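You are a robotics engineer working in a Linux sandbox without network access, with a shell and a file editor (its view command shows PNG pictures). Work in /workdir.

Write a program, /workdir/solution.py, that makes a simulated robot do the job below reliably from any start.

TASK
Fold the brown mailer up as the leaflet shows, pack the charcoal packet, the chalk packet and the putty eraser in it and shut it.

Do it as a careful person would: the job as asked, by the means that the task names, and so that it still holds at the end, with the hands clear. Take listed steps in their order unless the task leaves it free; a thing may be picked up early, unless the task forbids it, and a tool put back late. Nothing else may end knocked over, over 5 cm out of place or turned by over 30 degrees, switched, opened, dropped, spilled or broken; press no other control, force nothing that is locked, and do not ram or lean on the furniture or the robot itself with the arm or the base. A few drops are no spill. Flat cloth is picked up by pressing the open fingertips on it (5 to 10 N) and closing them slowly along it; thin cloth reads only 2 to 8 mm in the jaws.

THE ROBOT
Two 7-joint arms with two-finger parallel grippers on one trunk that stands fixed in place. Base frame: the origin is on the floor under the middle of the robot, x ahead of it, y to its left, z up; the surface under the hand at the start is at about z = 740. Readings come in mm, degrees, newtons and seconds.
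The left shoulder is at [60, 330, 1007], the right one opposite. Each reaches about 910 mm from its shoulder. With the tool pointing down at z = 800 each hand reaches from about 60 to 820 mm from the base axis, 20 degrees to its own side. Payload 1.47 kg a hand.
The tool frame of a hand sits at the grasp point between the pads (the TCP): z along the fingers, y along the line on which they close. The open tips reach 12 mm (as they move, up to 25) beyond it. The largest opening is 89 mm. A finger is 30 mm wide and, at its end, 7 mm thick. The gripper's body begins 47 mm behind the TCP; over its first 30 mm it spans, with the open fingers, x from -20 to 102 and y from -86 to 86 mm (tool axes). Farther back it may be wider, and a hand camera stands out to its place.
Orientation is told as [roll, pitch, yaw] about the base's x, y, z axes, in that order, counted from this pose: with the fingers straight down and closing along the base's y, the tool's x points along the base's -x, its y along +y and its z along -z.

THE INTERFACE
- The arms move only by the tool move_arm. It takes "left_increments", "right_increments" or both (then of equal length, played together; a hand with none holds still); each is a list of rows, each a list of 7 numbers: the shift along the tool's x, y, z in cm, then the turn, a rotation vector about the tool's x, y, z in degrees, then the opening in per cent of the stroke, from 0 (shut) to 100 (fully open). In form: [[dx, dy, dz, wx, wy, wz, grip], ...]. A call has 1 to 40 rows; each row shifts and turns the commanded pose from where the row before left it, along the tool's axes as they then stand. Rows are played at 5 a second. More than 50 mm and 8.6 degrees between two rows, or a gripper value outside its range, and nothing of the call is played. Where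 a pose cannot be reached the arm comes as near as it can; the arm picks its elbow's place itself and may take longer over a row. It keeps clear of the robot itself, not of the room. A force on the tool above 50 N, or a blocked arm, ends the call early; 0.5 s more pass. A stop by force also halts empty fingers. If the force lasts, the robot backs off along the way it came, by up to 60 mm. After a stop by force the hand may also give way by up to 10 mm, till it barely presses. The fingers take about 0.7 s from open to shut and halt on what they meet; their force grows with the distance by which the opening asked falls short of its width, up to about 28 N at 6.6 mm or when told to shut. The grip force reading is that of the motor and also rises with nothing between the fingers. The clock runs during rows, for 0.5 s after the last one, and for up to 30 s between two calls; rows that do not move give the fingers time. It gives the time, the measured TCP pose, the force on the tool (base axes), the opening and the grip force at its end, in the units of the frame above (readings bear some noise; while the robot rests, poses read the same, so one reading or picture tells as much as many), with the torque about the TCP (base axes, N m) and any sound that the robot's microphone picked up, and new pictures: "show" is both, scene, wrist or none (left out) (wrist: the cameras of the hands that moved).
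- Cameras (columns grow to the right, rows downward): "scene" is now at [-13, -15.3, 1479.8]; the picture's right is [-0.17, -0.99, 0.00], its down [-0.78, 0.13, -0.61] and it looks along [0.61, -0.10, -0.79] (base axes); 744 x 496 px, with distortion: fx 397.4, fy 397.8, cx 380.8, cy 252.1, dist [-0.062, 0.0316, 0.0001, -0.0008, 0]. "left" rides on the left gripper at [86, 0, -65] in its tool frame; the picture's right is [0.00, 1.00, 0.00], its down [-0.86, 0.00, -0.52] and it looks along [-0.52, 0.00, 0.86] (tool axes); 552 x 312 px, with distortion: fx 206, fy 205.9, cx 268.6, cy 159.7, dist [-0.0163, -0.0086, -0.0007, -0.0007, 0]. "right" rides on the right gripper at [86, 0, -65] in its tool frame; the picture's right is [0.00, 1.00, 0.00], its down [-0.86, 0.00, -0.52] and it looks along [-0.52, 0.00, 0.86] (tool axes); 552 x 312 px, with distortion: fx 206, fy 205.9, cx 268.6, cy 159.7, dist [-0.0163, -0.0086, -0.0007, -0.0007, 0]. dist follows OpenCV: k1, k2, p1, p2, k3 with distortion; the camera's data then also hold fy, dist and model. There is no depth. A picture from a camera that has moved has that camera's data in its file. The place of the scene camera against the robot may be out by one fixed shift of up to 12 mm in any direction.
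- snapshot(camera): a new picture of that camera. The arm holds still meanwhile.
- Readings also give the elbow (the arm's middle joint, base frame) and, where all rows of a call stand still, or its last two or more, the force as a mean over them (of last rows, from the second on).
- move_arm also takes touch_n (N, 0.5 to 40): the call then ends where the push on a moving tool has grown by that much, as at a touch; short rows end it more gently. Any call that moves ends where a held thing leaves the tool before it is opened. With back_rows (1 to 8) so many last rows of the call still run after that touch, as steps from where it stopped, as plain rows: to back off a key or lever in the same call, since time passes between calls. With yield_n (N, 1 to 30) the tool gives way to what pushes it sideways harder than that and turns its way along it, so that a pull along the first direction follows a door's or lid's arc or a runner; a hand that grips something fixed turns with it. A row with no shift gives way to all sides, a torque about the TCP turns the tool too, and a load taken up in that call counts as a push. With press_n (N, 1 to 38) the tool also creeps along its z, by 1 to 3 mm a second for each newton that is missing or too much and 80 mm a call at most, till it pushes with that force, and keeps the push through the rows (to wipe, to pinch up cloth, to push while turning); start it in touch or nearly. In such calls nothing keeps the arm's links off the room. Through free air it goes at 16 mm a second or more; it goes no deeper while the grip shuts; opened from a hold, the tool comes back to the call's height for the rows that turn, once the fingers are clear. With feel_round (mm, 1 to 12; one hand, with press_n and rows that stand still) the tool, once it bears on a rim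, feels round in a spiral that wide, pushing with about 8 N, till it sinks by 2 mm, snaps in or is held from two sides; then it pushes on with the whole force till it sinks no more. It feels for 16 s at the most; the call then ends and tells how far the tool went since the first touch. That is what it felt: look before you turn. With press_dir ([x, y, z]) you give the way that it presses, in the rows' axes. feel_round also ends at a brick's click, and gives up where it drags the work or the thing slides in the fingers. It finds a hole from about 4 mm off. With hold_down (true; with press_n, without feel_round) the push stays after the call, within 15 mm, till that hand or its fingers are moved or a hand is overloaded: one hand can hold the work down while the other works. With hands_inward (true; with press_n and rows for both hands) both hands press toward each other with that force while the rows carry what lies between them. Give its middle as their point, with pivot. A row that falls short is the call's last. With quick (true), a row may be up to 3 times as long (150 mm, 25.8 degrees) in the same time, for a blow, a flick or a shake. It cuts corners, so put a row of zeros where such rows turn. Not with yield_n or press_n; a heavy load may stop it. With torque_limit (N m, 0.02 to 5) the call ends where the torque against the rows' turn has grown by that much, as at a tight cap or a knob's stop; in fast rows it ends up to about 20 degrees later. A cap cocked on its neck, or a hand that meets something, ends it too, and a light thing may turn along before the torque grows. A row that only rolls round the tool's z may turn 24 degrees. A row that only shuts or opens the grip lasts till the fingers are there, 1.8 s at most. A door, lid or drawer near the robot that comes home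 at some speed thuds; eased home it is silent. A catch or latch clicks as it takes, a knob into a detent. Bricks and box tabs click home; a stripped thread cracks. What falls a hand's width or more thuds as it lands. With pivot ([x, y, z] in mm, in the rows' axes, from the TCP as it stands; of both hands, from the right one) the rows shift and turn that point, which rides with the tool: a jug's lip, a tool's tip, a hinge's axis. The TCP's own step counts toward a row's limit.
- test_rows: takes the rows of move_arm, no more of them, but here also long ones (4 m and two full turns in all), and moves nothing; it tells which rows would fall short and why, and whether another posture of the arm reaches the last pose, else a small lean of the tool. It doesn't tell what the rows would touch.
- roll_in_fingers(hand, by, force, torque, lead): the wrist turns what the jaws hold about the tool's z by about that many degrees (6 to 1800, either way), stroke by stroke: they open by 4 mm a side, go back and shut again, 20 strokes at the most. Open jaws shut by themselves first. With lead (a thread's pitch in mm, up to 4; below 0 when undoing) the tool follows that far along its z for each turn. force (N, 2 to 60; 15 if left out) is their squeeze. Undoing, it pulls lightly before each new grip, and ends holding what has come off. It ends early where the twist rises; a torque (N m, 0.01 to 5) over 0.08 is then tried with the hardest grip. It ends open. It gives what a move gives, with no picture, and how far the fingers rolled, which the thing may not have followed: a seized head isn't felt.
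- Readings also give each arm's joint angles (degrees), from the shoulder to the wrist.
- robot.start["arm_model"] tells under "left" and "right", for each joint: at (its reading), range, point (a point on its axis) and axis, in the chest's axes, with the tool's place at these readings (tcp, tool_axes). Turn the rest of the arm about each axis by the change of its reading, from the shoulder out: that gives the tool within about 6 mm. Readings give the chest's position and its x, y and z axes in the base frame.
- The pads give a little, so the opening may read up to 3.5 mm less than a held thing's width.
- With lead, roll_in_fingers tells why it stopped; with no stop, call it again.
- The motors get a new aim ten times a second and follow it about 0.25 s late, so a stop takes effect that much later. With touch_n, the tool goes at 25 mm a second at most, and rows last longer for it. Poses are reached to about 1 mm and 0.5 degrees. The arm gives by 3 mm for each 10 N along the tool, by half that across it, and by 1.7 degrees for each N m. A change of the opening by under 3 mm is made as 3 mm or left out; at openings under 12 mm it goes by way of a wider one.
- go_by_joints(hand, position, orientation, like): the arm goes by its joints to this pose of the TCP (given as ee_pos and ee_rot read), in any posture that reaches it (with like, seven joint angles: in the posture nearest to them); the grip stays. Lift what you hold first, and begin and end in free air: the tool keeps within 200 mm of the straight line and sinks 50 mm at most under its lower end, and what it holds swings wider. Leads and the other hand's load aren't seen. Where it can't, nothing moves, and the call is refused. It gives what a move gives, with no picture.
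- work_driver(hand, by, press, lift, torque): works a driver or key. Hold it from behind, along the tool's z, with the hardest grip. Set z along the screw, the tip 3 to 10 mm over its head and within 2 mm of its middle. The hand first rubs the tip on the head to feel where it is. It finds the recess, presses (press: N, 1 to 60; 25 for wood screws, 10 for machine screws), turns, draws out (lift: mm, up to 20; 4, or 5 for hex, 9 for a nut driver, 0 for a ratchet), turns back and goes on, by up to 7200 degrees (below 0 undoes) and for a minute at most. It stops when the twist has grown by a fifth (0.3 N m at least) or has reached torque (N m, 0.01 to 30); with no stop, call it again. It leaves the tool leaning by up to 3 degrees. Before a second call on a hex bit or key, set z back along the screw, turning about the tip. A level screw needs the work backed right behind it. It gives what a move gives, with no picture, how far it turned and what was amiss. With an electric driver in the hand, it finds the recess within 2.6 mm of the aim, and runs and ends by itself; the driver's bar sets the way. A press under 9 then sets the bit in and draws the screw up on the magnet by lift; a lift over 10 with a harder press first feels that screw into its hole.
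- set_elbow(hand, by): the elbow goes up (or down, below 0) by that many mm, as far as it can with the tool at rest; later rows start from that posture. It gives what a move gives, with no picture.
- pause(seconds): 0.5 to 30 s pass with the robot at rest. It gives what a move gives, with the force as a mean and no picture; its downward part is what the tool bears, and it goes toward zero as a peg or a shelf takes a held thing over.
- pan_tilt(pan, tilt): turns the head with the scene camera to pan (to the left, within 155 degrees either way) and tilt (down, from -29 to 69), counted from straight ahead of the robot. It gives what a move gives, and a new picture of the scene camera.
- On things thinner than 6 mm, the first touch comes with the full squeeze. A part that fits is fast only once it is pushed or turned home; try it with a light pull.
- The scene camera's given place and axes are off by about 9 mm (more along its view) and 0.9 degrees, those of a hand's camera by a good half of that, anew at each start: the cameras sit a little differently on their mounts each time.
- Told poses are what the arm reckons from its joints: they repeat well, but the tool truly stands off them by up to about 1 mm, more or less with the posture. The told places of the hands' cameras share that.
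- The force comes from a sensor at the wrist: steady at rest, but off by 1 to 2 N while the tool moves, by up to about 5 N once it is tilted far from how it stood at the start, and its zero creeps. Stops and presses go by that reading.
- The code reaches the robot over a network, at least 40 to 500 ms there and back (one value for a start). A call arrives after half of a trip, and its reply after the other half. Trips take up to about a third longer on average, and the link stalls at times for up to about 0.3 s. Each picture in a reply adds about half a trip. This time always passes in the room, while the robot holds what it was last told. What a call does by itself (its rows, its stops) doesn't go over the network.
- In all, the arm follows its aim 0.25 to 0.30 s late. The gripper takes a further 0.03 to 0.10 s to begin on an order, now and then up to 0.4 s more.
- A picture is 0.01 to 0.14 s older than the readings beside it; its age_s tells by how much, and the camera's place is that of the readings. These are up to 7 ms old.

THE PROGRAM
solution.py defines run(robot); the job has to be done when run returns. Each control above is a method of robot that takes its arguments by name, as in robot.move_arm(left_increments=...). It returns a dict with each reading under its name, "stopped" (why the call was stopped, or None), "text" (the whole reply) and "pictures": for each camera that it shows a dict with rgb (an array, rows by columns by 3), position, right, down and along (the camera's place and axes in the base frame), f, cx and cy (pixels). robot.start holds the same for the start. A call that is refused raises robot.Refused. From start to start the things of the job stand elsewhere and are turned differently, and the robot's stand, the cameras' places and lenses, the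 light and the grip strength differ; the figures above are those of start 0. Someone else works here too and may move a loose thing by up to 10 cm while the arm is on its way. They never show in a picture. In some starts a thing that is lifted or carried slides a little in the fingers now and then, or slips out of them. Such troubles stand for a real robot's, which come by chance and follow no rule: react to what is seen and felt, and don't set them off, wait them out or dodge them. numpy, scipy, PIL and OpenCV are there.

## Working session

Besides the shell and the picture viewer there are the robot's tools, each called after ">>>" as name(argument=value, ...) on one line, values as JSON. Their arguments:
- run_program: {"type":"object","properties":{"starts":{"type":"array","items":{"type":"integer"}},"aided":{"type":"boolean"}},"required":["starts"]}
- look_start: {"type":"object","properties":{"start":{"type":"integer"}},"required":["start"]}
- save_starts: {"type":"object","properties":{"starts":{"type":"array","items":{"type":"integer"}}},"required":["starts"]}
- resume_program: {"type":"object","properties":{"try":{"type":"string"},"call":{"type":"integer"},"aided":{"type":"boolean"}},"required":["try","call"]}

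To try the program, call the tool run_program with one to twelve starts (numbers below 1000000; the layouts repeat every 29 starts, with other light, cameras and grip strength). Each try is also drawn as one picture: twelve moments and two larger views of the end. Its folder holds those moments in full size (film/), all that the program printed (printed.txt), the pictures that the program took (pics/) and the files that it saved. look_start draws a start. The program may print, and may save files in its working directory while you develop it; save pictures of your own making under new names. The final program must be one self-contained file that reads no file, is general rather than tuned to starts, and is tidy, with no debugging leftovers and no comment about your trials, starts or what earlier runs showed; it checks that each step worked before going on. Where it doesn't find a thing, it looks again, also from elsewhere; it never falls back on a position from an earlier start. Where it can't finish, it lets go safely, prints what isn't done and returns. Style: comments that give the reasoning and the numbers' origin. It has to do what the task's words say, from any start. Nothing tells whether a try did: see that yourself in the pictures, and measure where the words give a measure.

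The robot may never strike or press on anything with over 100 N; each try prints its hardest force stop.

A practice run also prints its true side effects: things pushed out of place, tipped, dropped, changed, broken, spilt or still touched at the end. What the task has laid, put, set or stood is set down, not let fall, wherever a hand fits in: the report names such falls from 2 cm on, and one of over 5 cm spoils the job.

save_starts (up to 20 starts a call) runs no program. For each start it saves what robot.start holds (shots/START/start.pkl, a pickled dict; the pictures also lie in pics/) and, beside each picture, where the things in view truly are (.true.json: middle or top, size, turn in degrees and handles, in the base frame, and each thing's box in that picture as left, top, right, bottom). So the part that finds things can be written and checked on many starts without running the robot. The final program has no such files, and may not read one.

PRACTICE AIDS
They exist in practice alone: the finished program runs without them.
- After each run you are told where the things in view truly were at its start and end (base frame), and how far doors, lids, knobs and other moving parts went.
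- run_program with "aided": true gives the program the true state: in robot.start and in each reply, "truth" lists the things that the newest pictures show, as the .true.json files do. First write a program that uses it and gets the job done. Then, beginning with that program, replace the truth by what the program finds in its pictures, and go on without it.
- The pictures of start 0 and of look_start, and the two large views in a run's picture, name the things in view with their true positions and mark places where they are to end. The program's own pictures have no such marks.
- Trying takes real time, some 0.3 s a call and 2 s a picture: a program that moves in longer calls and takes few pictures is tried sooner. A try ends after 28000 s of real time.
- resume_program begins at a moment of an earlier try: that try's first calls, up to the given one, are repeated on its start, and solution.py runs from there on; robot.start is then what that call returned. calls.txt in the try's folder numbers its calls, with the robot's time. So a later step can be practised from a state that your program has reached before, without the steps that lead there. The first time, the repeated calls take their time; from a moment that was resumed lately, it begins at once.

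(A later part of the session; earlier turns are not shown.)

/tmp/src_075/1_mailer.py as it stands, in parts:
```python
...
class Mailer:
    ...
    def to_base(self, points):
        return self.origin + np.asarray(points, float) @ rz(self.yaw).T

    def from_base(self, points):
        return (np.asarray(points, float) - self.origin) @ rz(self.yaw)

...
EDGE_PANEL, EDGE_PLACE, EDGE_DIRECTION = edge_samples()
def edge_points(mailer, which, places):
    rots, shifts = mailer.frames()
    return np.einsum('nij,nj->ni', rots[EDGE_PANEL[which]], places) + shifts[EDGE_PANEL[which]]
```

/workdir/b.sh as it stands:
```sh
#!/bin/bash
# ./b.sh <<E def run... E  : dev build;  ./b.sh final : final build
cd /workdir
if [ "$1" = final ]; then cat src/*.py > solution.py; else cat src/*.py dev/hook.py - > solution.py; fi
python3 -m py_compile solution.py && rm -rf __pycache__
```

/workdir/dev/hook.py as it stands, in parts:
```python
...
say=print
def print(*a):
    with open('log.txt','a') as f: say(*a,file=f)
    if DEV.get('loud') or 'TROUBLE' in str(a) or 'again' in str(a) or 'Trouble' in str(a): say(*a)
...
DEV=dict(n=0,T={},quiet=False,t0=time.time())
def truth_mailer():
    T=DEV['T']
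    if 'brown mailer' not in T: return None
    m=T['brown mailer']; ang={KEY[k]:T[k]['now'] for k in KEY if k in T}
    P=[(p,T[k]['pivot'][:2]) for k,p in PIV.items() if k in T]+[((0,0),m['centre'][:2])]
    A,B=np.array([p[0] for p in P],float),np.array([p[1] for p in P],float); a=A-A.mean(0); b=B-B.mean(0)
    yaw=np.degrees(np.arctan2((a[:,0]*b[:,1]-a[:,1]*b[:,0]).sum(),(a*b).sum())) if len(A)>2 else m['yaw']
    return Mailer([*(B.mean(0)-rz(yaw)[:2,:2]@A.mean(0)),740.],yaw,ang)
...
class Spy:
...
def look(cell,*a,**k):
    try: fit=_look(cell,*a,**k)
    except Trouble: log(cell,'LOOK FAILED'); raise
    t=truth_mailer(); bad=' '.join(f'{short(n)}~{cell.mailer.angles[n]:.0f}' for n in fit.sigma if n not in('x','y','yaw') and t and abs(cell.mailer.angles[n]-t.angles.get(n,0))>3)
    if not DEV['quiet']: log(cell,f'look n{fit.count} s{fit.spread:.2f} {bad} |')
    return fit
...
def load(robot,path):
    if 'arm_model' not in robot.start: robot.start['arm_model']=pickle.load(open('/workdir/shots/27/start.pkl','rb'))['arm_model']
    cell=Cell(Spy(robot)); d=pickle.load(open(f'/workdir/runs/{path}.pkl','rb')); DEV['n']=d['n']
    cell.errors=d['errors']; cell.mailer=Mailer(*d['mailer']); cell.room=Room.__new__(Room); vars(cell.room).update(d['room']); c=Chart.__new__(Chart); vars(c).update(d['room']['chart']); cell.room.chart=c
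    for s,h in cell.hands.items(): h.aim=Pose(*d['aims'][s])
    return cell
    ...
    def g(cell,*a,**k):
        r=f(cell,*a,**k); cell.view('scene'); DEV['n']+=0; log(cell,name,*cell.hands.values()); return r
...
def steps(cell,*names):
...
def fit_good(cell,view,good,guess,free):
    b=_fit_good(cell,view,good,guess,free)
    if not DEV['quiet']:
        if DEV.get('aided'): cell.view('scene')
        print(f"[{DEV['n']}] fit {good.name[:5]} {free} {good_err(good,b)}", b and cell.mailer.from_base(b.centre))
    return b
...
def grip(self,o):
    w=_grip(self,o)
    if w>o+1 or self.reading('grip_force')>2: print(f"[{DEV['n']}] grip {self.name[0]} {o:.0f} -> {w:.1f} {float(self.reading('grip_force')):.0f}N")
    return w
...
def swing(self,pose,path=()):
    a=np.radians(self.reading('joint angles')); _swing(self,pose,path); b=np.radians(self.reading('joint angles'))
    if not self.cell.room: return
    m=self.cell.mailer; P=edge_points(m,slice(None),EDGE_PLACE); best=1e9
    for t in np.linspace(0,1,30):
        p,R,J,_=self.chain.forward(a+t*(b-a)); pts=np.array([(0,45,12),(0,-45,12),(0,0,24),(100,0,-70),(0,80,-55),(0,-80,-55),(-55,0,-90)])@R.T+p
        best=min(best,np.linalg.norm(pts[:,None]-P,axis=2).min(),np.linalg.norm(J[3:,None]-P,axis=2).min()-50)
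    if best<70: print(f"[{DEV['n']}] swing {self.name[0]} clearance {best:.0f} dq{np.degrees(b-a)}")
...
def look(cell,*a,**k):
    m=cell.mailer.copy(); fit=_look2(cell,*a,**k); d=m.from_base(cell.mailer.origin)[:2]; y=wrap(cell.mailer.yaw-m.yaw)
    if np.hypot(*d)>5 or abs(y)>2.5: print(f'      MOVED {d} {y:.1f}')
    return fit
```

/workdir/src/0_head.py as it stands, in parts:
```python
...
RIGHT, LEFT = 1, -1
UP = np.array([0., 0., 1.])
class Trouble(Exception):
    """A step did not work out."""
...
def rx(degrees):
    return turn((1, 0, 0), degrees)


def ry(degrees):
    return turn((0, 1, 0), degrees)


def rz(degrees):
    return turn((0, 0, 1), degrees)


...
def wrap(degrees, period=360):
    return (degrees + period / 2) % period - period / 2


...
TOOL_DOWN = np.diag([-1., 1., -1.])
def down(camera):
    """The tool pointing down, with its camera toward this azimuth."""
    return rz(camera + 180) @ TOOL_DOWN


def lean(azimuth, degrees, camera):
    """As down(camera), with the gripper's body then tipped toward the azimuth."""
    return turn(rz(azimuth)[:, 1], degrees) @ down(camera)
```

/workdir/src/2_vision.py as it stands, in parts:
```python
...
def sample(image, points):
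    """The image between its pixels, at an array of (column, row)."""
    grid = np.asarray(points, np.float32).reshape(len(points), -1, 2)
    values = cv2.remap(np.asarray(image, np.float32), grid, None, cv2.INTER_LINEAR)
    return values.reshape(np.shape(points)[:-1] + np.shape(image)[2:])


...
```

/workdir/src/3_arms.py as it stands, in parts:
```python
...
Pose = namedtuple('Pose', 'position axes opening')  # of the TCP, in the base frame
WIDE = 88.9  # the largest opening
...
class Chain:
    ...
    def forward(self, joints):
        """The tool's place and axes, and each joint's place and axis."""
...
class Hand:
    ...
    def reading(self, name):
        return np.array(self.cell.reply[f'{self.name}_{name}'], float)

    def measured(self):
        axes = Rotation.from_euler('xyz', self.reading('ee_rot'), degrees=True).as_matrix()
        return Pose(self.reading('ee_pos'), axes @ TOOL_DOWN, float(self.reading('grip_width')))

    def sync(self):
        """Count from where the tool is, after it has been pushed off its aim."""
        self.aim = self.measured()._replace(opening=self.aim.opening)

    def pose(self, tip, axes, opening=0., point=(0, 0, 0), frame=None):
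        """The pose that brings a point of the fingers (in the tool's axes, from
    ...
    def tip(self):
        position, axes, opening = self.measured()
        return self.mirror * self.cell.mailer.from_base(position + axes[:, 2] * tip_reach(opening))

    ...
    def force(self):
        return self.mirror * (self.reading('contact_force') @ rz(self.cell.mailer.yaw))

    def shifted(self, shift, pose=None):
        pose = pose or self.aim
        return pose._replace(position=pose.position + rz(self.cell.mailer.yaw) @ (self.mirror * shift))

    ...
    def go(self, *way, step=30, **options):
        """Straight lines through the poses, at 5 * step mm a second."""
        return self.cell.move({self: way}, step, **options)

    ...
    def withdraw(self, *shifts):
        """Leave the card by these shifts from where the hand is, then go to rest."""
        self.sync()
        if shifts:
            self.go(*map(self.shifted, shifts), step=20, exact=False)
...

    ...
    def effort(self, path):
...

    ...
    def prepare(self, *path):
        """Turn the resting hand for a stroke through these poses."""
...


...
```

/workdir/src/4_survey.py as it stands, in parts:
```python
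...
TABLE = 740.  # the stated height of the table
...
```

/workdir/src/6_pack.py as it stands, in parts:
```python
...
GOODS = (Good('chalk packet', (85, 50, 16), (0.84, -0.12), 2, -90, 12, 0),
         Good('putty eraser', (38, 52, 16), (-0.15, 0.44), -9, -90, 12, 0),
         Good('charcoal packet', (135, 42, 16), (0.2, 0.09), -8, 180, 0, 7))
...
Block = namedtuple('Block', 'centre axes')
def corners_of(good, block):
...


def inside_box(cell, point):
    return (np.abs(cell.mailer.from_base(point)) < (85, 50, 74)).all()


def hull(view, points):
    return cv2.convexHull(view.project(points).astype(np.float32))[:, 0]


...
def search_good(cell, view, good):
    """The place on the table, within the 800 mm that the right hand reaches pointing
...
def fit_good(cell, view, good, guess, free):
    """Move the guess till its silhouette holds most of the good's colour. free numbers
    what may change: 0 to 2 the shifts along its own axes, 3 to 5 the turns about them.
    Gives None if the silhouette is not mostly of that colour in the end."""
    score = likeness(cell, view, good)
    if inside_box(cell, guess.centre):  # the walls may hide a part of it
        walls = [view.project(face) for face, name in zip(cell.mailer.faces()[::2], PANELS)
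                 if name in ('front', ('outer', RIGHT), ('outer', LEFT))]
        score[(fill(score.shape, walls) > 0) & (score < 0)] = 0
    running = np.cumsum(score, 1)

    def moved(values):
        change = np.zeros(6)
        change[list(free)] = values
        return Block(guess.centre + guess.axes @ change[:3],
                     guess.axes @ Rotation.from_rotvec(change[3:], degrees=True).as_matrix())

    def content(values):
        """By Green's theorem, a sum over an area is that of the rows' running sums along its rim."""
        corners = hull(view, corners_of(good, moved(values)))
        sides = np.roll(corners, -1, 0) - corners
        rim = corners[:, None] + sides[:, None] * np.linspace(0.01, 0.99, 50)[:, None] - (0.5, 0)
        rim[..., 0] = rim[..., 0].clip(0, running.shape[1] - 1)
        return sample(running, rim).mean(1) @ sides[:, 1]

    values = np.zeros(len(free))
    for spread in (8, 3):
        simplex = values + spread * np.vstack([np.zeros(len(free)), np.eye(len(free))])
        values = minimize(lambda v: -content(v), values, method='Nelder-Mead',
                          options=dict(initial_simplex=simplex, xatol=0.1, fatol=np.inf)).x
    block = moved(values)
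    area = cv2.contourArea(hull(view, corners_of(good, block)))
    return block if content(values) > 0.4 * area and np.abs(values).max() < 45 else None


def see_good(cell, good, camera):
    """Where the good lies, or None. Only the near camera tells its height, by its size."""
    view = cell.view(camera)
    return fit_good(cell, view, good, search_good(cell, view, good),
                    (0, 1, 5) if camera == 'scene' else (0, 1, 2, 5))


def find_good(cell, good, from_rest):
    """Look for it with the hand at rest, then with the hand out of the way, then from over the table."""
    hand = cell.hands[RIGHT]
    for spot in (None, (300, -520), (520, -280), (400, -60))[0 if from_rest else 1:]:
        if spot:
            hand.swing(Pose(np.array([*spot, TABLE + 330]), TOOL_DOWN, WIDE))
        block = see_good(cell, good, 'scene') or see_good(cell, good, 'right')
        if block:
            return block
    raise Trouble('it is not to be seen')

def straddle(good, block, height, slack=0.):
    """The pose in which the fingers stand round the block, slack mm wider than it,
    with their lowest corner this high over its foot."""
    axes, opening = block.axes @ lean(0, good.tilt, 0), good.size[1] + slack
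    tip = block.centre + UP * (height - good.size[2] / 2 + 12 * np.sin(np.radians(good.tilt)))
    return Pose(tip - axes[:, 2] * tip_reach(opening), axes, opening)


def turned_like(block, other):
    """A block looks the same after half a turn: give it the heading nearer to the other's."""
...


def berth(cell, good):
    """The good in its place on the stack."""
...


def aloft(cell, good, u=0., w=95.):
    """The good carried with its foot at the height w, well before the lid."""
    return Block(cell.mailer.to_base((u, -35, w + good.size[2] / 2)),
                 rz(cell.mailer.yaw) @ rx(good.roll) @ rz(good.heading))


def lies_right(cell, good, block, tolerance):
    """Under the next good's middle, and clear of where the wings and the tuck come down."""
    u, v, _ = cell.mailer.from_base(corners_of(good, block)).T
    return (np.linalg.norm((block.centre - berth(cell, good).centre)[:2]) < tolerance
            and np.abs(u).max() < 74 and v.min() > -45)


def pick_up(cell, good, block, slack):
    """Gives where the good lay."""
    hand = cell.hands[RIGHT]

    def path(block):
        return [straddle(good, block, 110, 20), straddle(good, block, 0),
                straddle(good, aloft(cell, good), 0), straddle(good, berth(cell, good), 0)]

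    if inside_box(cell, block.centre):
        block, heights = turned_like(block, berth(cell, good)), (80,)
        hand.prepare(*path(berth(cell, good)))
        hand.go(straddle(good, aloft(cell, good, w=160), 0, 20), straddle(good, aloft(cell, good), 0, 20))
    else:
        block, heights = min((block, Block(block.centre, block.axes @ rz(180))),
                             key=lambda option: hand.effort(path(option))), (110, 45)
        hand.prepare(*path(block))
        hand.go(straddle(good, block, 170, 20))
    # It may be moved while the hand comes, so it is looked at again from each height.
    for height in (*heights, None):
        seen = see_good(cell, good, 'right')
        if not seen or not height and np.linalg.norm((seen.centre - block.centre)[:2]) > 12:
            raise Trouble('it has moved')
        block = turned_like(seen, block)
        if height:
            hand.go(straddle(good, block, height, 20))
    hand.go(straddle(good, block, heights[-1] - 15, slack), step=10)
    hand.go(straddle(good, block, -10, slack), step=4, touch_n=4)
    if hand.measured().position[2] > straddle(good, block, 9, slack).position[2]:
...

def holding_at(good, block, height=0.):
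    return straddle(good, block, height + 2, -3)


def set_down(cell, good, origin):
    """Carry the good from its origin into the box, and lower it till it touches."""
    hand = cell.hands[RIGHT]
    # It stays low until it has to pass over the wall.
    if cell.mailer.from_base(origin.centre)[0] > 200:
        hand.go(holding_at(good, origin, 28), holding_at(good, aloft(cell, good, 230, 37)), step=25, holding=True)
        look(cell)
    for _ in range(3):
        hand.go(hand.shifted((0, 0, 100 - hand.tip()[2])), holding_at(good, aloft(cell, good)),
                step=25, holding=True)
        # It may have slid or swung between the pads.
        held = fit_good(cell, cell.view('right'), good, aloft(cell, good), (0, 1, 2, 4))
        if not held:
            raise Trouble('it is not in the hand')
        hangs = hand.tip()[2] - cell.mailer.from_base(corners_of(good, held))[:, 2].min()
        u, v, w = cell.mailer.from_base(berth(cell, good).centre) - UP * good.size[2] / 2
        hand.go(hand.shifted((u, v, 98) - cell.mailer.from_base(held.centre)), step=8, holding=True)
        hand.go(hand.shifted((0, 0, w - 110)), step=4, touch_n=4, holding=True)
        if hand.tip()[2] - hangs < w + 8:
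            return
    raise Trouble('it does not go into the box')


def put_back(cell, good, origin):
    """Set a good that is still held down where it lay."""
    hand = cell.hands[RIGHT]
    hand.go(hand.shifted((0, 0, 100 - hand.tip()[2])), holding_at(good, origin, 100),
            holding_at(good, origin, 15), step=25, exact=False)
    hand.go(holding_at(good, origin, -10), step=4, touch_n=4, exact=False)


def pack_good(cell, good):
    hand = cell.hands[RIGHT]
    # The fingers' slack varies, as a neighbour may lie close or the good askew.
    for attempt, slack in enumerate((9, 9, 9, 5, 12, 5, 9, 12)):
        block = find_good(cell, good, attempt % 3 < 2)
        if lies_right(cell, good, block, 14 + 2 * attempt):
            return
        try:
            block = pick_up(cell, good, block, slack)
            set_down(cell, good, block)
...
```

```bash
cd /workdir && cp -r src /tmp/src_077 && python3 - <<'E'
p='src/6_pack.py'; s=open(p).read()
def between(a,b,new):
    global s
    i=s.index(a); j=s.index(b,i) if b else len(s); s=s[:i]+new+s[j:]
between('def inside_box','def hull','''def inside_box(cell, block):
    return (np.abs(cell.mailer.from_base(block.centre)[:2]) < (88, 52)).all()


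def by_the_box(cell, block):
    """Whether a wall or a wing stands where the knuckles (80 mm out) would have to go."""
    edges = edge_points(cell.mailer, slice(None), EDGE_PLACE)
    return np.linalg.norm((edges - block.centre)[:, :2], axis=1).min() < 85


''')
s=s.replace("if inside_box(cell, guess.centre):  # the walls","if inside_box(cell, guess):  # the walls")
between('    def moved(values):','def straddle','''    def moved(values):
        change = np.zeros(6)
        change[list(free)] = values
        return Block(guess.centre + guess.axes @ change[:3],
                     guess.axes @ Rotation.from_rotvec(change[3:], degrees=True).as_matrix())

    def content(values):
        """By Green's theorem, a sum over an area is that of the rows' running sums along its rim."""
        corners = hull(view, corners_of(good, moved(values)))
        sides = np.roll(corners, -1, 0) - corners
        rim = corners[:, None] + sides[:, None] * np.linspace(0.01, 0.99, 50)[:, None] - (0.5, 0)
        rim[..., 0] = rim[..., 0].clip(0, running.shape[1] - 1)
        return sample(running, rim).mean(1) @ sides[:, 1]

    def improved(values):
        for spread in (8, 3):
            simplex = values + spread * np.vstack([np.zeros(len(free)), np.eye(len(free))])
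            values = minimize(lambda v: -content(v), values, method='Nelder-Mead',
                              options=dict(initial_simplex=simplex, xatol=0.1, fatol=np.inf)).x
        return values

    # The eraser is nearly square, so a guess at its heading may be a quarter turn out.
    values = max((improved(np.equal(free, 5) * quarter) for quarter in (0., 90.)), key=content)
    block = moved(values)
    area = cv2.contourArea(hull(view, corners_of(good, block)))
    near = np.linalg.norm(block.centre - guess.centre) < 60
    return block if near and content(values) > 0.4 * area else None


def see_good(cell, good, camera):
    """Where the good lies, or None. Only the near camera tells its height, by its size."""
    view = cell.view(camera)
    return fit_good(cell, view, good, search_good(cell, view, good),
                    (0, 1, 5) if camera == 'scene' else (0, 1, 2, 5))


def find_good(cell, good, with_head):
    """Look for it with the hand at rest, then with the hand over the box, whose
    floor the head cannot see, then with the hand elsewhere over the table."""
    def from_the_head():
        block = see_good(cell, good, 'scene') if with_head else None
        return block if block and not by_the_box(cell, block) else None

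    hand = cell.hands[RIGHT]
    block = from_the_head()
    for lookout in (hand.pose((100, -10, 290), down(0), WIDE),
                    *(Pose(np.array([*spot, TABLE + 330]), TOOL_DOWN, WIDE)
                      for spot in ((350, -200), (300, -520), (560, -280)))):
        if not block:
            hand.prepare(lookout)
            hand.go(lookout, step=45)
            block = from_the_head() or see_good(cell, good, 'right')
            hand.withdraw()
    if not block:
        raise Trouble('it is not to be seen')
    return block


''')
between('def aloft','def holding_at','''def aloft(cell, good, u=0., w=95.):
    """The good carried with its foot at the height w, as far from the lid as the box is deep."""
    depth = np.abs(rz(good.heading)[1]) @ good.size
    return Block(cell.mailer.to_base((u, depth / 2 - 47, w + good.size[2] / 2)),
                 rz(cell.mailer.yaw) @ rx(good.roll) @ rz(good.heading))


def lies_right(cell, good, block, leeway=0):
    """Under the next good's middle, and clear of where the wings and the tuck come down.
    With a leeway of 4, any place in the box will do: they may yet push it aside."""
    u, v, _ = cell.mailer.from_base(corners_of(good, block)).T
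    return (inside_box(cell, block)
            and np.linalg.norm((block.centre - berth(cell, good).centre)[:2]) < 14 + 22 * leeway
            and np.abs(u).max() < 74 + leeway ** 2 and v.min() > -45 - leeway ** 2 / 2)


def drag(cell, good, block, goal):
    """Where the fingers cannot get round a good, they press on it, shut, and draw it to
    the goal (u, v). They stand ahead of its middle, so that it follows without turning."""
    hand = cell.hands[RIGHT]
    top = cell.mailer.from_base(block.centre) + UP * good.size[2] / 2
    way = np.r_[goal - top[:2], 0]
    u, v, w = top + way * min(12 / np.linalg.norm(way), 0.5)
    # The hand leans off the nearest wall, and off the lid.
    axes = ry(-u / 4) @ rx(12) @ down(-90) if inside_box(cell, block) else lean(-30, 30, 150)
    high, near, low = (hand.pose((u, v, height), axes) for height in (140, w + 25, 10))
    entry = hand.shifted((max(200 - u, 0), -30, 20), high)
    hand.prepare(entry, high, low, hand.shifted(way, low))
    hand.go(entry, hand.shifted((0, -30, 20), high), high)
    hand.go(near, step=10)
    hand.go(low, step=3, touch_n=3)
    hand.go(hand.shifted(way), step=5, press_n=5, press_dir=(-UP @ hand.aim.axes).tolist())


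def pick_up(cell, good, block, slack):
    """Gives where the good lay."""
    hand = cell.hands[RIGHT]

    def path(block):
        return [straddle(good, block, 110, 20), straddle(good, block, 0),
                straddle(good, aloft(cell, good), 0), straddle(good, berth(cell, good), 0)]

    block = min((block, Block(block.centre, block.axes @ rz(180))), key=lambda option: hand.effort(path(option)))
    hand.prepare(*path(block))
    # It may be moved while the hand comes, so it is looked at again from each height.
    for height, limit in ((170, 120), (110, 120), (45, 12)):
        hand.go(straddle(good, block, height, 20))
        seen = see_good(cell, good, 'right')
        if not seen or np.linalg.norm((seen.centre - block.centre)[:2]) > limit or by_the_box(cell, seen):
            raise Trouble('it has moved')
        block = turned_like(seen, block)
    hand.go(straddle(good, block, 30, slack), step=10)
    hand.go(straddle(good, block, -10, slack), step=4, touch_n=4)
    if hand.measured().position[2] > straddle(good, block, 9, slack).position[2]:
        raise Trouble('the fingers do not get down beside it')
    hand.go(hand.shifted((0, 0, 1.5 + 0.15 * slack)))  # closing lengthens the fingers
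    # 3 mm under its width the pads hold it firmly (6 to 20 N), and do not crush it.
    if not -2 < hand.grip(good.size[1] - 3) - good.size[1] < 4:
        raise Trouble('it is not between the fingers')
    return block


''')
between('def set_down',None,'''def set_down(cell, good, origin):
    """Carry the good from its origin into the box, and lower it till it touches."""
    hand = cell.hands[RIGHT]
    # It stays low until it has to pass over the wall.
    hand.go(holding_at(good, origin, 28), holding_at(good, aloft(cell, good, 230, 37)), step=25, holding=True)
    look(cell)
    for _ in range(3):
        hand.go(hand.shifted((0, 0, 100 - hand.tip()[2])), holding_at(good, aloft(cell, good)),
                step=25, holding=True)
        # It may have slid or swung between the pads.
        held = fit_good(cell, cell.view('right'), good, aloft(cell, good), (0, 1, 2, 4))
        if not held:
            raise Trouble('it is not in the hand')
        hangs = hand.tip()[2] - cell.mailer.from_base(corners_of(good, held))[:, 2].min()
        u, v, w = cell.mailer.from_base(berth(cell, good).centre) - UP * good.size[2] / 2
        hand.go(hand.shifted((u, v, 98) - cell.mailer.from_base(held.centre)), step=8, holding=True)
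        hand.go(hand.shifted((0, 0, w - 110)), step=4, touch_n=4, holding=True)
        if hand.tip()[2] - hangs < w + 16:  # any higher, it has met a wall's rim
            return
    raise Trouble('it does not go into the box')


def put_back(cell, good, origin):
    """Set a good that is still held down where it lay."""
    hand = cell.hands[RIGHT]
    hand.go(hand.shifted((0, 0, 100 - hand.tip()[2])), holding_at(good, aloft(cell, good, 230)),
            holding_at(good, origin, 40), step=25, exact=False)
    hand.go(holding_at(good, origin, -10), step=4, touch_n=4, exact=False)


def lift_off(hand):
    """Open till nothing is left clamped, and rise above the box's rim."""
    hand.sync()
    while hand.reading('grip_force') > 3 and 8 < hand.reading('grip_width') < WIDE - 3:
        hand.grip(min(max(hand.aim.opening + 9, hand.reading('grip_width') + 5), WIDE))
    hand.go(hand.shifted((0, 0, max(100 - hand.tip()[2], 0))), step=15, exact=False)


def carry_in(cell, good, block, slack):
    """Tells whether the good is seen in its place afterwards."""
    hand = cell.hands[RIGHT]
    origin = pick_up(cell, good, block, slack)
    try:
        set_down(cell, good, origin)
    except Trouble:
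        hand.sync()
        if hand.reading('grip_width') > good.size[1] - 2:
            put_back(cell, good, origin)
        raise
    hand.grip(good.size[1] + 6)
    lift_off(hand)
    block = fit_good(cell, cell.view('right'), good, berth(cell, good), (0, 1, 5))
    return block and lies_right(cell, good, block)


def pack_good(cell, good):
    hand, leeway = cell.hands[RIGHT], 0
    # The fingers' slack varies, as a neighbour may lie close or the good askew.
    for attempt, slack in enumerate((9, 9, 9, 5, 12, 9, 5, 12, 9)):
        look(cell)
        block = find_good(cell, good, attempt % 3 < 2)
        if lies_right(cell, good, block, leeway):
            return
        packed = False
        try:
            if inside_box(cell, block):
                leeway += 1
                drag(cell, good, block, (0, 2))
            elif by_the_box(cell, block):
                drag(cell, good, block, (208, -22))  # the side flap lay there, so it is free
            else:
                packed = carry_in(cell, good, block, slack)
        except Trouble as trouble:
            print(f'The {good.name}: {trouble}. Trying again.')
        lift_off(hand)
        hand.withdraw((0, -30, 50), (max(200 - hand.tip()[0], 0), -30, 70))
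        if packed:
            return
    raise Trouble('it is not in its place in the box')

''')
open(p,'w').write(s)
h=open('dev/hook.py').read()
h=h.replace("""        best=min(best,np.linalg.norm(pts""","""        if p[2]<min(self.chain.forward(a)[0][2],self.chain.forward(b)[0][2])-55: return
        best=min(best,np.linalg.norm(pts""")
h+='''def dropper(cell,good,u):
    "pick the good up and let it fall in passing at this u"
    hand=cell.hands[RIGHT]; look(cell); o=pick_up(cell,good,find_good(cell,good,True),9)
    try:
        hand.go(holding_at(good,o,28),holding_at(good,aloft(cell,good,230,37)),step=25,holding=True)
        hand.go(holding_at(good,aloft(cell,good,230)),holding_at(good,aloft(cell,good,u)),step=25,holding=True)
        hand.grip(good.size[1]+8)
    except Trouble as e: print('real slip',e)
    lift_off(hand); hand.withdraw((0,-30,50),(max(200-hand.tip()[0],0),-30,70)); goods(cell,f'dropped {good.name} at {u}')
def goods(cell,tag):
    cell.view('scene'); cell.view('right'); m=truth_mailer() or cell.mailer
    say(f"[{DEV['n']}]",tag,*[f"{g.name[:5]}{m.from_base(t['centre'])} y{wrap(t['yaw']-m.yaw,180):.0f} t{t['tilt']}" for g in GOODS for t in [DEV['T'].get(g.name)] if t],'box',cell.mailer.from_base(m.origin)[:2])
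_drag=drag
def drag(cell,good,block,goal):
    say('drag from',cell.mailer.from_base(block.centre),'to',goal); _drag(cell,good,block,goal); h=cell.hands[RIGHT]; goods(cell,f'dragged tip{h.tip()} F{h.force()}')
'''
open('dev/hook.py','w').write(h)
E
grep -n "def holding\b\|def holding(" src/*.py; ./b.sh <<'E'
def run(robot):
    DEV['aided']=True
    cell=load(robot,'077_start17/state_left')
    for good,u,name in zip(GOODS,(125,50,60),('chalk','eraser','charcoal')):
        dropper(cell,good,u); steps(cell,name); goods(cell,'end')
E
```

```text
src/5_fold.py:10:def holding(hand, spot, axes, opening=0.):
```

>>> resume_program(try="077_start17", call=285, aided=true)

```text
start 17: the program ran to its end; ended at 1380 s after 683 calls; force stops 2, the hardest at 57 N; side effects: putty was dropped, not set down; charcoal packet was let fall 4 cm into its place; putty eraser was let fall 8 cm into its place; picture: runs/078_start17/film.png
truly, at the start (base frame, mm): brown mailer middle [324.0, 181.0, 741.0], turned -110.0 degrees; charcoal packet middle [397.0, -120.0, 757.0], turned 45.0 degrees; brown mailer inside top [328.0, 180.0, 743.0], turned -110.0 degrees; chalk packet middle [455.0, -184.0, 757.0], turned 42.0 degrees; putty eraser middle [509.0, -245.0, 757.0], turned 39.0 degrees; brown mailer back wall middle [407.0, 151.0, 741.0], turned to -0.0 degrees (shut 90.0, open 0.0); brown mailer lid middle [488.0, 121.0, 741.0], turned to -0.0 degrees (shut 90.0, open 0.0); brown mailer right lid wing middle [449.0, 19.0, 741.0], turned to 0.0 degrees (shut 90.0, open 0.0); brown mailer right back ear middle [366.0, 46.0, 741.0], turned to 0.0 degrees (shut 90.0, open 0.0); brown mailer left lid wing middle [525.0, 223.0, 741.0], turned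 to 0.0 degrees (shut 90.0, open 0.0); brown mailer left back ear middle [445.0, 257.0, 741.0], turned to 0.0 degrees (shut 90.0, open 0.0); brown mailer tuck flap middle [565.0, 92.0, 741.0], turned to -0.0 degrees (shut 90.0, open 0.0); goods board middle [452.0, -181.0, 750.0], turned 42.0 degrees; brown mailer right outer wall middle [279.0, 59.0, 741.0], turned to -0.0 degrees (shut 90.0, open 0.0); brown mailer left outer wall middle [369.0, 303.0, 741.0], turned to -0.0 degrees (shut 90.0, open 0.0); brown mailer right wall top middle [265.0, 22.0, 741.0], turned to 0.0 degrees (shut 90.0, open 0.0)
truly, at the end (base frame, mm): brown mailer middle [424.0, 225.0, 741.0], turned -83.0 degrees; charcoal packet middle [405.0, 182.0, 799.0], turned 97.0 degrees; brown mailer inside top [428.0, 225.0, 743.0], turned -83.0 degrees; chalk packet middle [429.0, 224.0, 751.0], turned -172.0 degrees; brown mailer left lid wing middle [462.0, 339.0, 863.0], turned to 0.2 degrees (shut 90.0, open 0.0); brown mailer right lid wing middle [490.0, 123.0, 863.0], turned to 0.1 degrees (shut 90.0, open 0.0); brown mailer tuck flap middle [477.0, 231.0, 947.0], turned to -0.0 degrees (shut 90.0, open 0.0); brown mailer right wall top middle [436.0, 135.0, 815.0], turned to 89.2 degrees (shut 90.0, open 0.0); brown mailer left wall top middle [413.0, 314.0, 814.0], turned to 91.8 degrees (shut 90.0, open 0.0); brown mailer right outer wall middle [436.0, 132.0, 778.0], turned to 89.6 degrees (shut 90.0, open 0.0); brown mailer right inner wall middle [435.0, 139.0, 779.0], turned to 90.2 degrees (shut 90.0, open 0.0); brown mailer lid middle [476.0, 231.0, 864.0], turned to 0.3 degrees (shut 90.0, open 0.0); brown mailer left outer wall middle [412.0, 317.0, 778.0], turned to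 89.6 degrees (shut 90.0, open 0.0); brown mailer left inner wall middle [413.0, 310.0, 779.0], turned to 87.6 degrees (shut 90.0, open 0.0); goods board middle [452.0, -181.0, 750.0], turned 42.0 degrees; brown mailer front wall middle [373.0, 218.0, 778.0], turned to 89.4 degrees (shut 90.0, open 0.0)
truly, parts that move: brown mailer back wall turns from 90 (shut) to 0 (open) degrees: -0 at the start, -0 to 89.4 on the way, 89.4 at the end; brown mailer lid turns from 90 (shut) to 0 (open) degrees: -0 at the start, -0.5 to 12.5 on the way, 0.3 at the end; brown mailer right lid wing turns from 90 (shut) to 0 (open) degrees: 0 at the start, 0 to 0.1 on the way, 0.1 at the end; brown mailer right back ear turns from 90 (shut) to 0 (open) degrees: 0 at the start, -4.6 to 138.5 on the way, 89.5 at the end; brown mailer left lid wing turns from 90 (shut) to 0 (open) degrees: 0 at the start, 0 to 0.2 on the way, 0.2 at the end; brown mailer left back ear turns from 90 (shut) to 0 (open) degrees: 0 at the start, -1.2 to 136.2 on the way, 89.4 at the end; brown mailer tuck flap turns from 90 (shut) to 0 (open) degrees: -0 at the start, -0 to -0 on the way, -0 at the end; brown mailer right outer wall turns from 90 (shut) to 0 (open) degrees: -0 at the start, -0 to 90.3 on the way, 89.6 at the end
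]F[-0.1  0.2 -0.9] l[265.4 -11.8 320.1]F[ 0.1  0.1 -0.2] Ro90 Rt80 Ri99 Lo90 Lt92 Li88 Lbe89 d[-0.4  1. ] -0.5
Trouble with packing the putty eraser: it is not to be seen.
GAVE UP eraser
[671] end chalk[ 1.3  2.9 11. ] y-90 t0 putty[ 52.7 -28.6  19. ] y1 t18 charc[352.  -61.4  17. ] y-50 t0 box [-0.4  1. ]
[700] dropped charcoal packet at 60 chalk[ 1.3  2.9 11. ] y-90 t0 putty[ 52.7 -28.6  19. ] y1 t18 charc[ 57.9 -27.1  65. ] y1 t36 box [-0.7  1.5]
drag from [ 32.1 -33.    7.9] to (0, 2)
[723] dragged tip[-14.    9.2  28.7] F[ 0.5 -0.1 -1. ] chalk[ 1.3  3.3 11. ] y-89 t0 charc[ 56.8 -27.   65. ] y-0 t36 box [ 0.6 -0.5]
drag from [ 26.7 -33.   -7.4] to (0, 2)
[749] dragged tip[-16.2   9.7  28. ] F[ 0.3 -0.1 -1.3] chalk[ 1.7  3.3 11. ] y-89 t0 charc[ 55.1 -27.7  64. ] y-0 t35 box [-0.1  0.4]
drag from [ 31.3 -29.7  14.2] to (0, 2)
[771] dragged tip[-11.6  10.6  33.3] F[ 0.3  0.8 -1.4] chalk[ 1.3  3.5 11. ] y-89 t0 charc[ 53.6 -28.5  64. ] y-1 t34 box [-0.3  1.2]
[813] TROUBLE it is not to be seen @ find_good:1351 < pack_good:1501 r[255.3 -67.9 319.2]F[ 0.2  0.7 -0.7] l[268.3  -7.8 320.3]F[0.3 0.3 0. ] Ro90 Rt80 Ri99 Lo90 Lt92 Li88 Lbe89 d[-1.1  1.5] -0.8
Trouble with packing the charcoal packet: it is not to be seen.
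drag from [ 24.2 -34.1 -16.8] to (0, 2)
[835] dragged tip[-18.3  12.7  30.7] F[ 0.3  0.5 -1.5] chalk[ 2.2  3.8 11. ] y-90 t0 charc[ 51.3 -28.1  63. ] y-3 t33 box [0.6 0.3]
drag from [ 21.8 -35.6 -29.6] to (0, 2)
The charcoal packet: stopped in row 14 (right hand): the force on the tool passed its limit at 53 N (the readings are from after the stop); the commanded pose is now the measured one. Trying again.
drag from [ 20.2 -36.  -30.9] to (0, 2)
The charcoal packet: stopped in row 14 (right hand): the force on the tool passed its limit at 57 N (the readings are from after the stop); the commanded pose is now the measured one. Trying again.
drag from [ 28.9 -30.3   4.4] to (0, 2)
[901] dragged tip[-14.7  13.2  36.8] F[ 0.5  0.4 -1. ] chalk[ 1.3  4.1 11. ] y-89 t0 charc[ 45.9 -27.4  61. ] y-1 t31 box [-0.2  1.2]
drag from [ 24.4 -32.9 -15.4] to (0, 2)
[927] dragged tip[-19.9  11.7  36.4] F[-0.1  0.5 -1.3] chalk[ 1.1  4.1 11. ] y-89 t0 charc[ 42.8 -25.3  60. ] y-1 t30 box [1.3 0.3]
drag from [ 26.8 -29.6  -4.7] to (0, 2)
[949] dragged tip[-18.9  12.1  40. ] F[-0.2  0.1  2.3] chalk[ 1.2  4.9 11. ] y-89 t0 charc[ 38.8 -24.2  59. ] y-0 t29 box [0.5 0.2]
ALL DONE
[968] end chalk[ 1.3  4.9 11. ] y-89 t0 charc[ 39.9 -24.4  59. ] y-0 t29 box [-0.9  1.4]
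```

```bash
cd /workdir; cut -c1-230 runs/078_start17/log.txt | head -70; ls runs/078_start17/pics | grep right.png | tr '\n' ' ' | cut -c1-900
```

```text
[288] look n425 s0.54  | Ro90 Rt80 Ri99 Rfe90 Lo90 Lt92 Lfe90 d[-0.5  0.9] -0.7
      MOVED [ 2.5 -4.4] 0.4
[290] fit chalk (0, 1, 5) err[-0.1  1.2  0. ] -0.3 pitch0.0/0 [418.5 -13.4  17. ]
[296] fit chalk (0, 1, 2, 5) err[1.3 0.5 4.9] -0.1 pitch0.0/0 [419.4 -12.1  21.9]
[299] fit chalk (0, 1, 2, 5) err[ 0.5 -0.6  2. ] -0.2 pitch0.0/0 [420.4 -13.   19. ]
[302] fit chalk (0, 1, 2, 5) err[-0.3 -0.5  0.3] 0.1 pitch0.0/0 [420.2 -13.7  17.3]
[306] grip r 47 -> 50.2 18N
   >308 move stopped in row 8 (right hand): the held thing left the tool; the commanded pose is now the measured one
real slip it has slipped out of the fingers
[316] look n380 s0.45  | Ro90 Rt80 Ri99 Lo90 Lt92 Li88 d[-0.   1.1] -0.7
[318] fit chalk (0, 1, 5) err[-6.7 -0.8  9. ] -2.2 pitch0.0/0 [130.9 -11.5  17. ]
[324] fit chalk (0, 1, 5) err[-6.2  0.3  9. ] 0.2 pitch0.0/0 [129.8 -10.9  17. ]
[326] fit chalk (0, 1, 2, 5) err[ 1.1 -0.8 10.8] -1.1 pitch0.0/0 [131.6  -3.7  18.8]
[328] grip r 0 -> 0.0 19N
[342] look n353 s0.50  | Ro90 Rt80 Ri99 Lo90 Lt92 Li88 d[-0.3  0.3] -0.4
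[344] fit chalk (0, 1, 5) err[-6.3 -1.   9. ] -0.6 pitch0.0/0 [145.4 -15.5  17. ]
[350] fit chalk (0, 1, 5) err[-6.5 -0.7  9. ] -0.2 pitch0.0/0 [145.1 -15.7  17. ]
[352] fit chalk (0, 1, 2, 5) err[ 1.1 -1.   7.3] 0.5 pitch0.0/0 [146.2  -8.2  15.3]
[354] grip r 0 -> 0.0 23N
[368] look n373 s0.50  | Ro90 Rt80 Ri99 Lo90 Lt92 Li88 d[-0.2  0.3] -0.4
[374] fit chalk (0, 1, 2, 5) err[ 0.9 -0.7  8. ] -0.1 pitch0.0/0 [150.9 -10.   16. ]
[376] grip r 0 -> 0.0 22N
[390] look n400 s0.43  | Ro90 Rt80 Ri99 Lo90 Lt92 Li88 d[-0.3  0.3] -0.5
[392] fit chalk (0, 1, 5) err[-5.7 -0.8  9. ] 1.0 pitch0.0/0 [155.9 -21.3  17. ]
[398] fit chalk (0, 1, 5) err[-6.  -0.9  9. ] -0.0 pitch0.0/0 [155.9 -21.7  17. ]
[400] fit chalk (0, 1, 2, 5) err[ 1.8 -1.1  6. ] 0.9 pitch0.0/0 [156.9 -13.9  14. ]
[402] grip r 0 -> 0.0 23N
[416] look n385 s0.50  | Ro90 Rt80 Ri99 Lo90 Lt92 Li88 d[-0.4  0.1] -0.5
[418] fit chalk (0, 1, 5) err[-6.4  0.7  9. ] 3.4 pitch0.0/0 [163.9 -26.   17. ]
[424] fit chalk (0, 1, 5) err[-6.6  0.5  9. ] 3.0 pitch0.0/0 [164.  -26.3  17. ]
[426] fit chalk (0, 1, 2, 5) err[ 1.7 -0.   6.4] 0.4 pitch0.0/0 [165.3 -18.   14.4]
[428] grip r 0 -> 0.0 22N
[442] look n381 s0.45  | Ro90 Rt80 Ri99 Lo90 Lt92 Li88 d[-0.4  0.2] -0.4
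[448] fit chalk (0, 1, 2, 5) err[ 1.  -0.5  6.6] -0.5 pitch0.0/0 [182.6 -20.9  14.6]
[455] fit chalk (0, 1, 2, 5) err[-1.8 -0.7  3.6] -0.4 pitch0.0/0 [182.6 -23.8  11.6]
[458] fit chalk (0, 1, 2, 5) err[-1.4 -0.3  2.3] -0.4 pitch0.0/0 [182.2 -23.2  10.3]
[461] fit chalk (0, 1, 2, 5) err[-0.5  0.1  0.5] -0.5 pitch0.0/0 [181.9 -22.3   8.5]
[465] grip r 47 -> 50.2 19N
[469] look n340 s0.45  | B89 F89 Ro90 Rt80 Ri99 Rfe90 d[-0.4  0.3] -0.7
[472] fit chalk (0, 1, 2, 4) err[-0.6  1.2  0.7] -0.4 pitch0.2/0 [ -0.7  -8.3 104.7]
[478] fit chalk (0, 1, 5) err[1.6 0.4 0. ] -1.1 pitch0.0/0 [ 0.4  4.8 11. ]
== chalk done at call 481 t=763s real=1116s
[486] look n429 s0.47  | Ro90 Rt80 Ri99 Lo90 Lt92 Li88 d[-0.4  1.1] -0.6
[488] fit putty (0, 1, 5) err[1.3 1.3 0. ] -2.7 pitch0.0/0 [485.1  34.3  17. ]
[494] fit putty (0, 1, 2, 5) err[ 1.8 -1.5 -2.5] -0.9 pitch0.0/0 [487.9  34.5  14.5]
[497] fit putty (0, 1, 2, 5) err[ 1.9 -1.5 -2.8] -0.0 pitch0.0/0 [488.   34.7  14.2]
[500] fit putty (0, 1, 2, 5) err[ 1.9 -1.  -1.3] 0.4 pitch0.0/0 [487.4  34.6  15.7]
[504] grip r 49 -> 52.1 5N
[515] look n424 s0.46  | Ro90 Rt80 Ri99 Lo90 Lt92 Li88 d[-0.5  1. ] -0.7
[517] fit putty (0, 1, 5) None None
[523] fit putty (0, 1, 5) err[ 225.3 -724.9   -2. ] -76.7 pitch0.0/18 [795.4 125.2  17. ]
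[530] fit putty (0, 1, 2, 5) None None
The putty eraser: it has moved. Trying again.
[536] look n299 s0.44  | Ro90 Rt80 Ri99 Lo90 Lt92 Li88 d[-0.4 -0.2] -0.7
[538] fit putty (0, 1, 5) None None
[544] fit putty (0, 1, 5) None None
[546] fit putty (0, 1, 2, 5) None None
[552] fit putty (0, 1, 5) None None
[554] fit putty (0, 1, 2, 5) None None
[560] fit putty (0, 1, 5) None None
[562] fit putty (0, 1, 2, 5) None None
[568] fit putty (0, 1, 5) None None
[570] fit putty (0, 1, 2, 5) None None
[572] TROUBLE it is not to be seen @ find_good:1351 < pack_good:1501 r[257.3 -64.8 320.5]F[ 0.1 -0.4 -0.8] l[265.7 -11.7 320. ]F[0.3 0.2 0.1] Ro90 Rt80 Ri99 Lo90 Lt92 Li88 Lbe89 d[-0.4 -0.2] -0.7
Trouble with packing the putty eraser: it is not to be seen.
[575] look n428 s0.46  | Ro90 Rt80 Ri99 Lo90 Lt92 Li88 Lbe89 d[-0.7  1.3] -0.7
[577] fit putty (0, 1, 5) None None
[582] fit putty (0, 1, 5) None None
[584] fit putty (0, 1, 2, 5) None None
[590] fit putty (0, 1, 5) None None
1005_right.png 1009_right.png 328_right.png 336_right.png 339_right.png 342_right.png 354_right.png 356_right.png 366_right.png 377_right.png 382_right.png 392_right.png 403_right.png 408_right.png 414_right.png 425_right.png 430_right.png 440_right.png 451_right.png 456_right.png 466_right.png 477_right.png 482_right.png 488_right.png 495_right.png 498_right.png 501_right.png 509_right.png 512_right.png 518_right.png 524_right.png 526_right.png 534_right.png 537_right.png 540_right.png 553_right.png 555_right.png 570_right.png 576_right.png 586_right.png 594_right.png 602_right.png 610_right.png 615_right.png 624_right.png 632_right.png 640_right.png 648_right.png 653_right.png 667_right.png 673_right.png 683_right.png 691_right.png 699_right.png 707_right.png 712_right.png 714_right.png 722_right.png 725_right.png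 728_right.png 741_right.png 743_right.png 753_right.png 764_right.png 76
```

View /workdir/runs/078_start17/film.png

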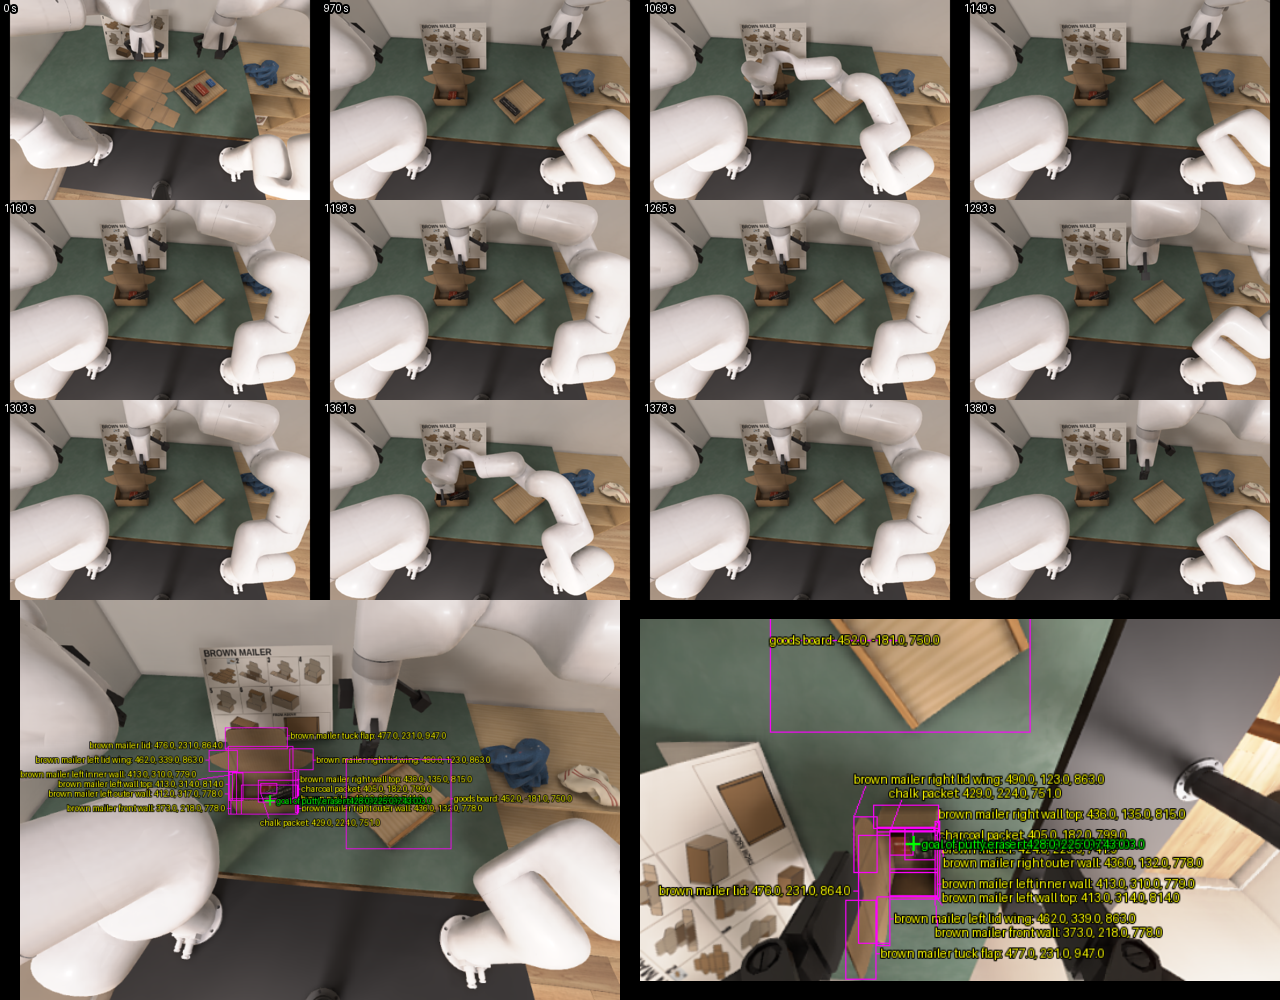

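```bash
cd /workdir && python3 - <<'E'
import cv2,numpy as np,glob
def g(r,n): return cv2.imread(f'/workdir/runs/{r}/pics/{n}_right.png')
a=[g('078_start17',n) for n in (356,586,753)]
b=[cv2.resize(x[60:216,138:414],None,fx=2,fy=2,interpolation=cv2.INTER_CUBIC) for x in a]
cv2.imwrite('/tmp/a.png',np.vstack([np.hstack(a),np.hstack(b)]))
E
cat runs/078_start17/printed.txt | head -20 | cut -c1-200
```

```text
real slip it has slipped out of the fingers
[313] dropped chalk packet at 125 chalk[130.8  -4.3   8. ] y-90 t0 putty[485.9  39.3  17. ] y-56 t0 charc[351.7 -61.5  17. ] y-50 t0 box [-0.5  0.9]
drag from [131.6  -3.7  18.8] to (208, -22)
[336] dragged tip[216.8 -24.1   7.6] F[-2.7  1.8  5.3] chalk[145.5  -8.6   8. ] y-88 t0 putty[485.9  39.   17. ] y-56 t0 charc[351.7 -61.8  17. ] y-50 t0 box [-0.1  1.1]
drag from [146.2  -8.2  15.3] to (208, -22)
[362] dragged tip[216.7 -22.9   7.9] F[-2.3  1.9  4.9] chalk[150.4 -10.1   8. ] y-88 t0 putty[485.9  39.   17. ] y-56 t0 charc[351.7 -61.8  17. ] y-50 t0 box [-0.4  0.3]
drag from [150.9 -10.   16. ] to (208, -22)
[384] dragged tip[218.1 -25.1   7.4] F[-1.3  2.   3.2] chalk[156.  -14.6   8. ] y-86 t0 putty[485.9  39.   17. ] y-56 t0 charc[351.7 -61.8  17. ] y-50 t0 box [-0.2  0.3]
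drag from [156.9 -13.9  14. ] to (208, -22)
[410] dragged tip[219.3 -23.    9.8] F[0.6 0.8 0.3] chalk[165.7 -18.4   8. ] y-84 t0 putty[485.9  39.   17. ] y-56 t0 charc[351.7 -61.8  17. ] y-50 t0 box [-0.3  0.3]
drag from [165.3 -18.   14.4] to (208, -22)
[436] dragged tip[220.5 -22.3  17.6] F[0.7 0.9 0.2] chalk[182.6 -20.9   8. ] y-81 t0 putty[485.9  39.   17. ] y-56 t0 charc[351.7 -61.8  17. ] y-50 t0 box [-0.4  0.1]
ALL DONE
[483] end chalk[ 1.2  2.6 11. ] y-89 t0 putty[486.3  36.6  17. ] y-56 t0 charc[351.7 -63.6  17. ] y-50 t0 box [-0.6  0.7]
[512] dropped putty eraser at 50 chalk[ 1.3  2.9 11. ] y-90 t0 putty[ 52.7 -28.6  19. ] y1 t18 charc[352.  -61.4  17. ] y-50 t0 box [-0.5  0.8]
The putty eraser: it has moved. Trying again.
[572] TROUBLE it is not to be seen @ find_good:1351 < pack_good:1501 r[257.3 -64.8 320.5]F[ 0.1 -0.4 -0.8] l[265.7 -11.7 320. ]F[0.3 0.2 0.1] Ro90 Rt80 Ri99 Lo90 Lt92 Li88 Lbe89 d[-0.4 -0.2] -0.7
Trouble with packing the putty eraser: it is not to be seen.
[610] TROUBLE it is not to be seen @ find_good:1351 < pack_good:1501 r[255.9 -65.3 320.2]F[ 0.6  0.  -0.9] l[265.8 -10.6 320.3]F[ 0.1  0.1 -0.1] Ro90 Rt80 Ri99 Lo90 Lt92 Li88 Lbe89 d[-0.7  1.3] -0.7
Trouble with packing the putty eraser: it is not to be seen.
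```

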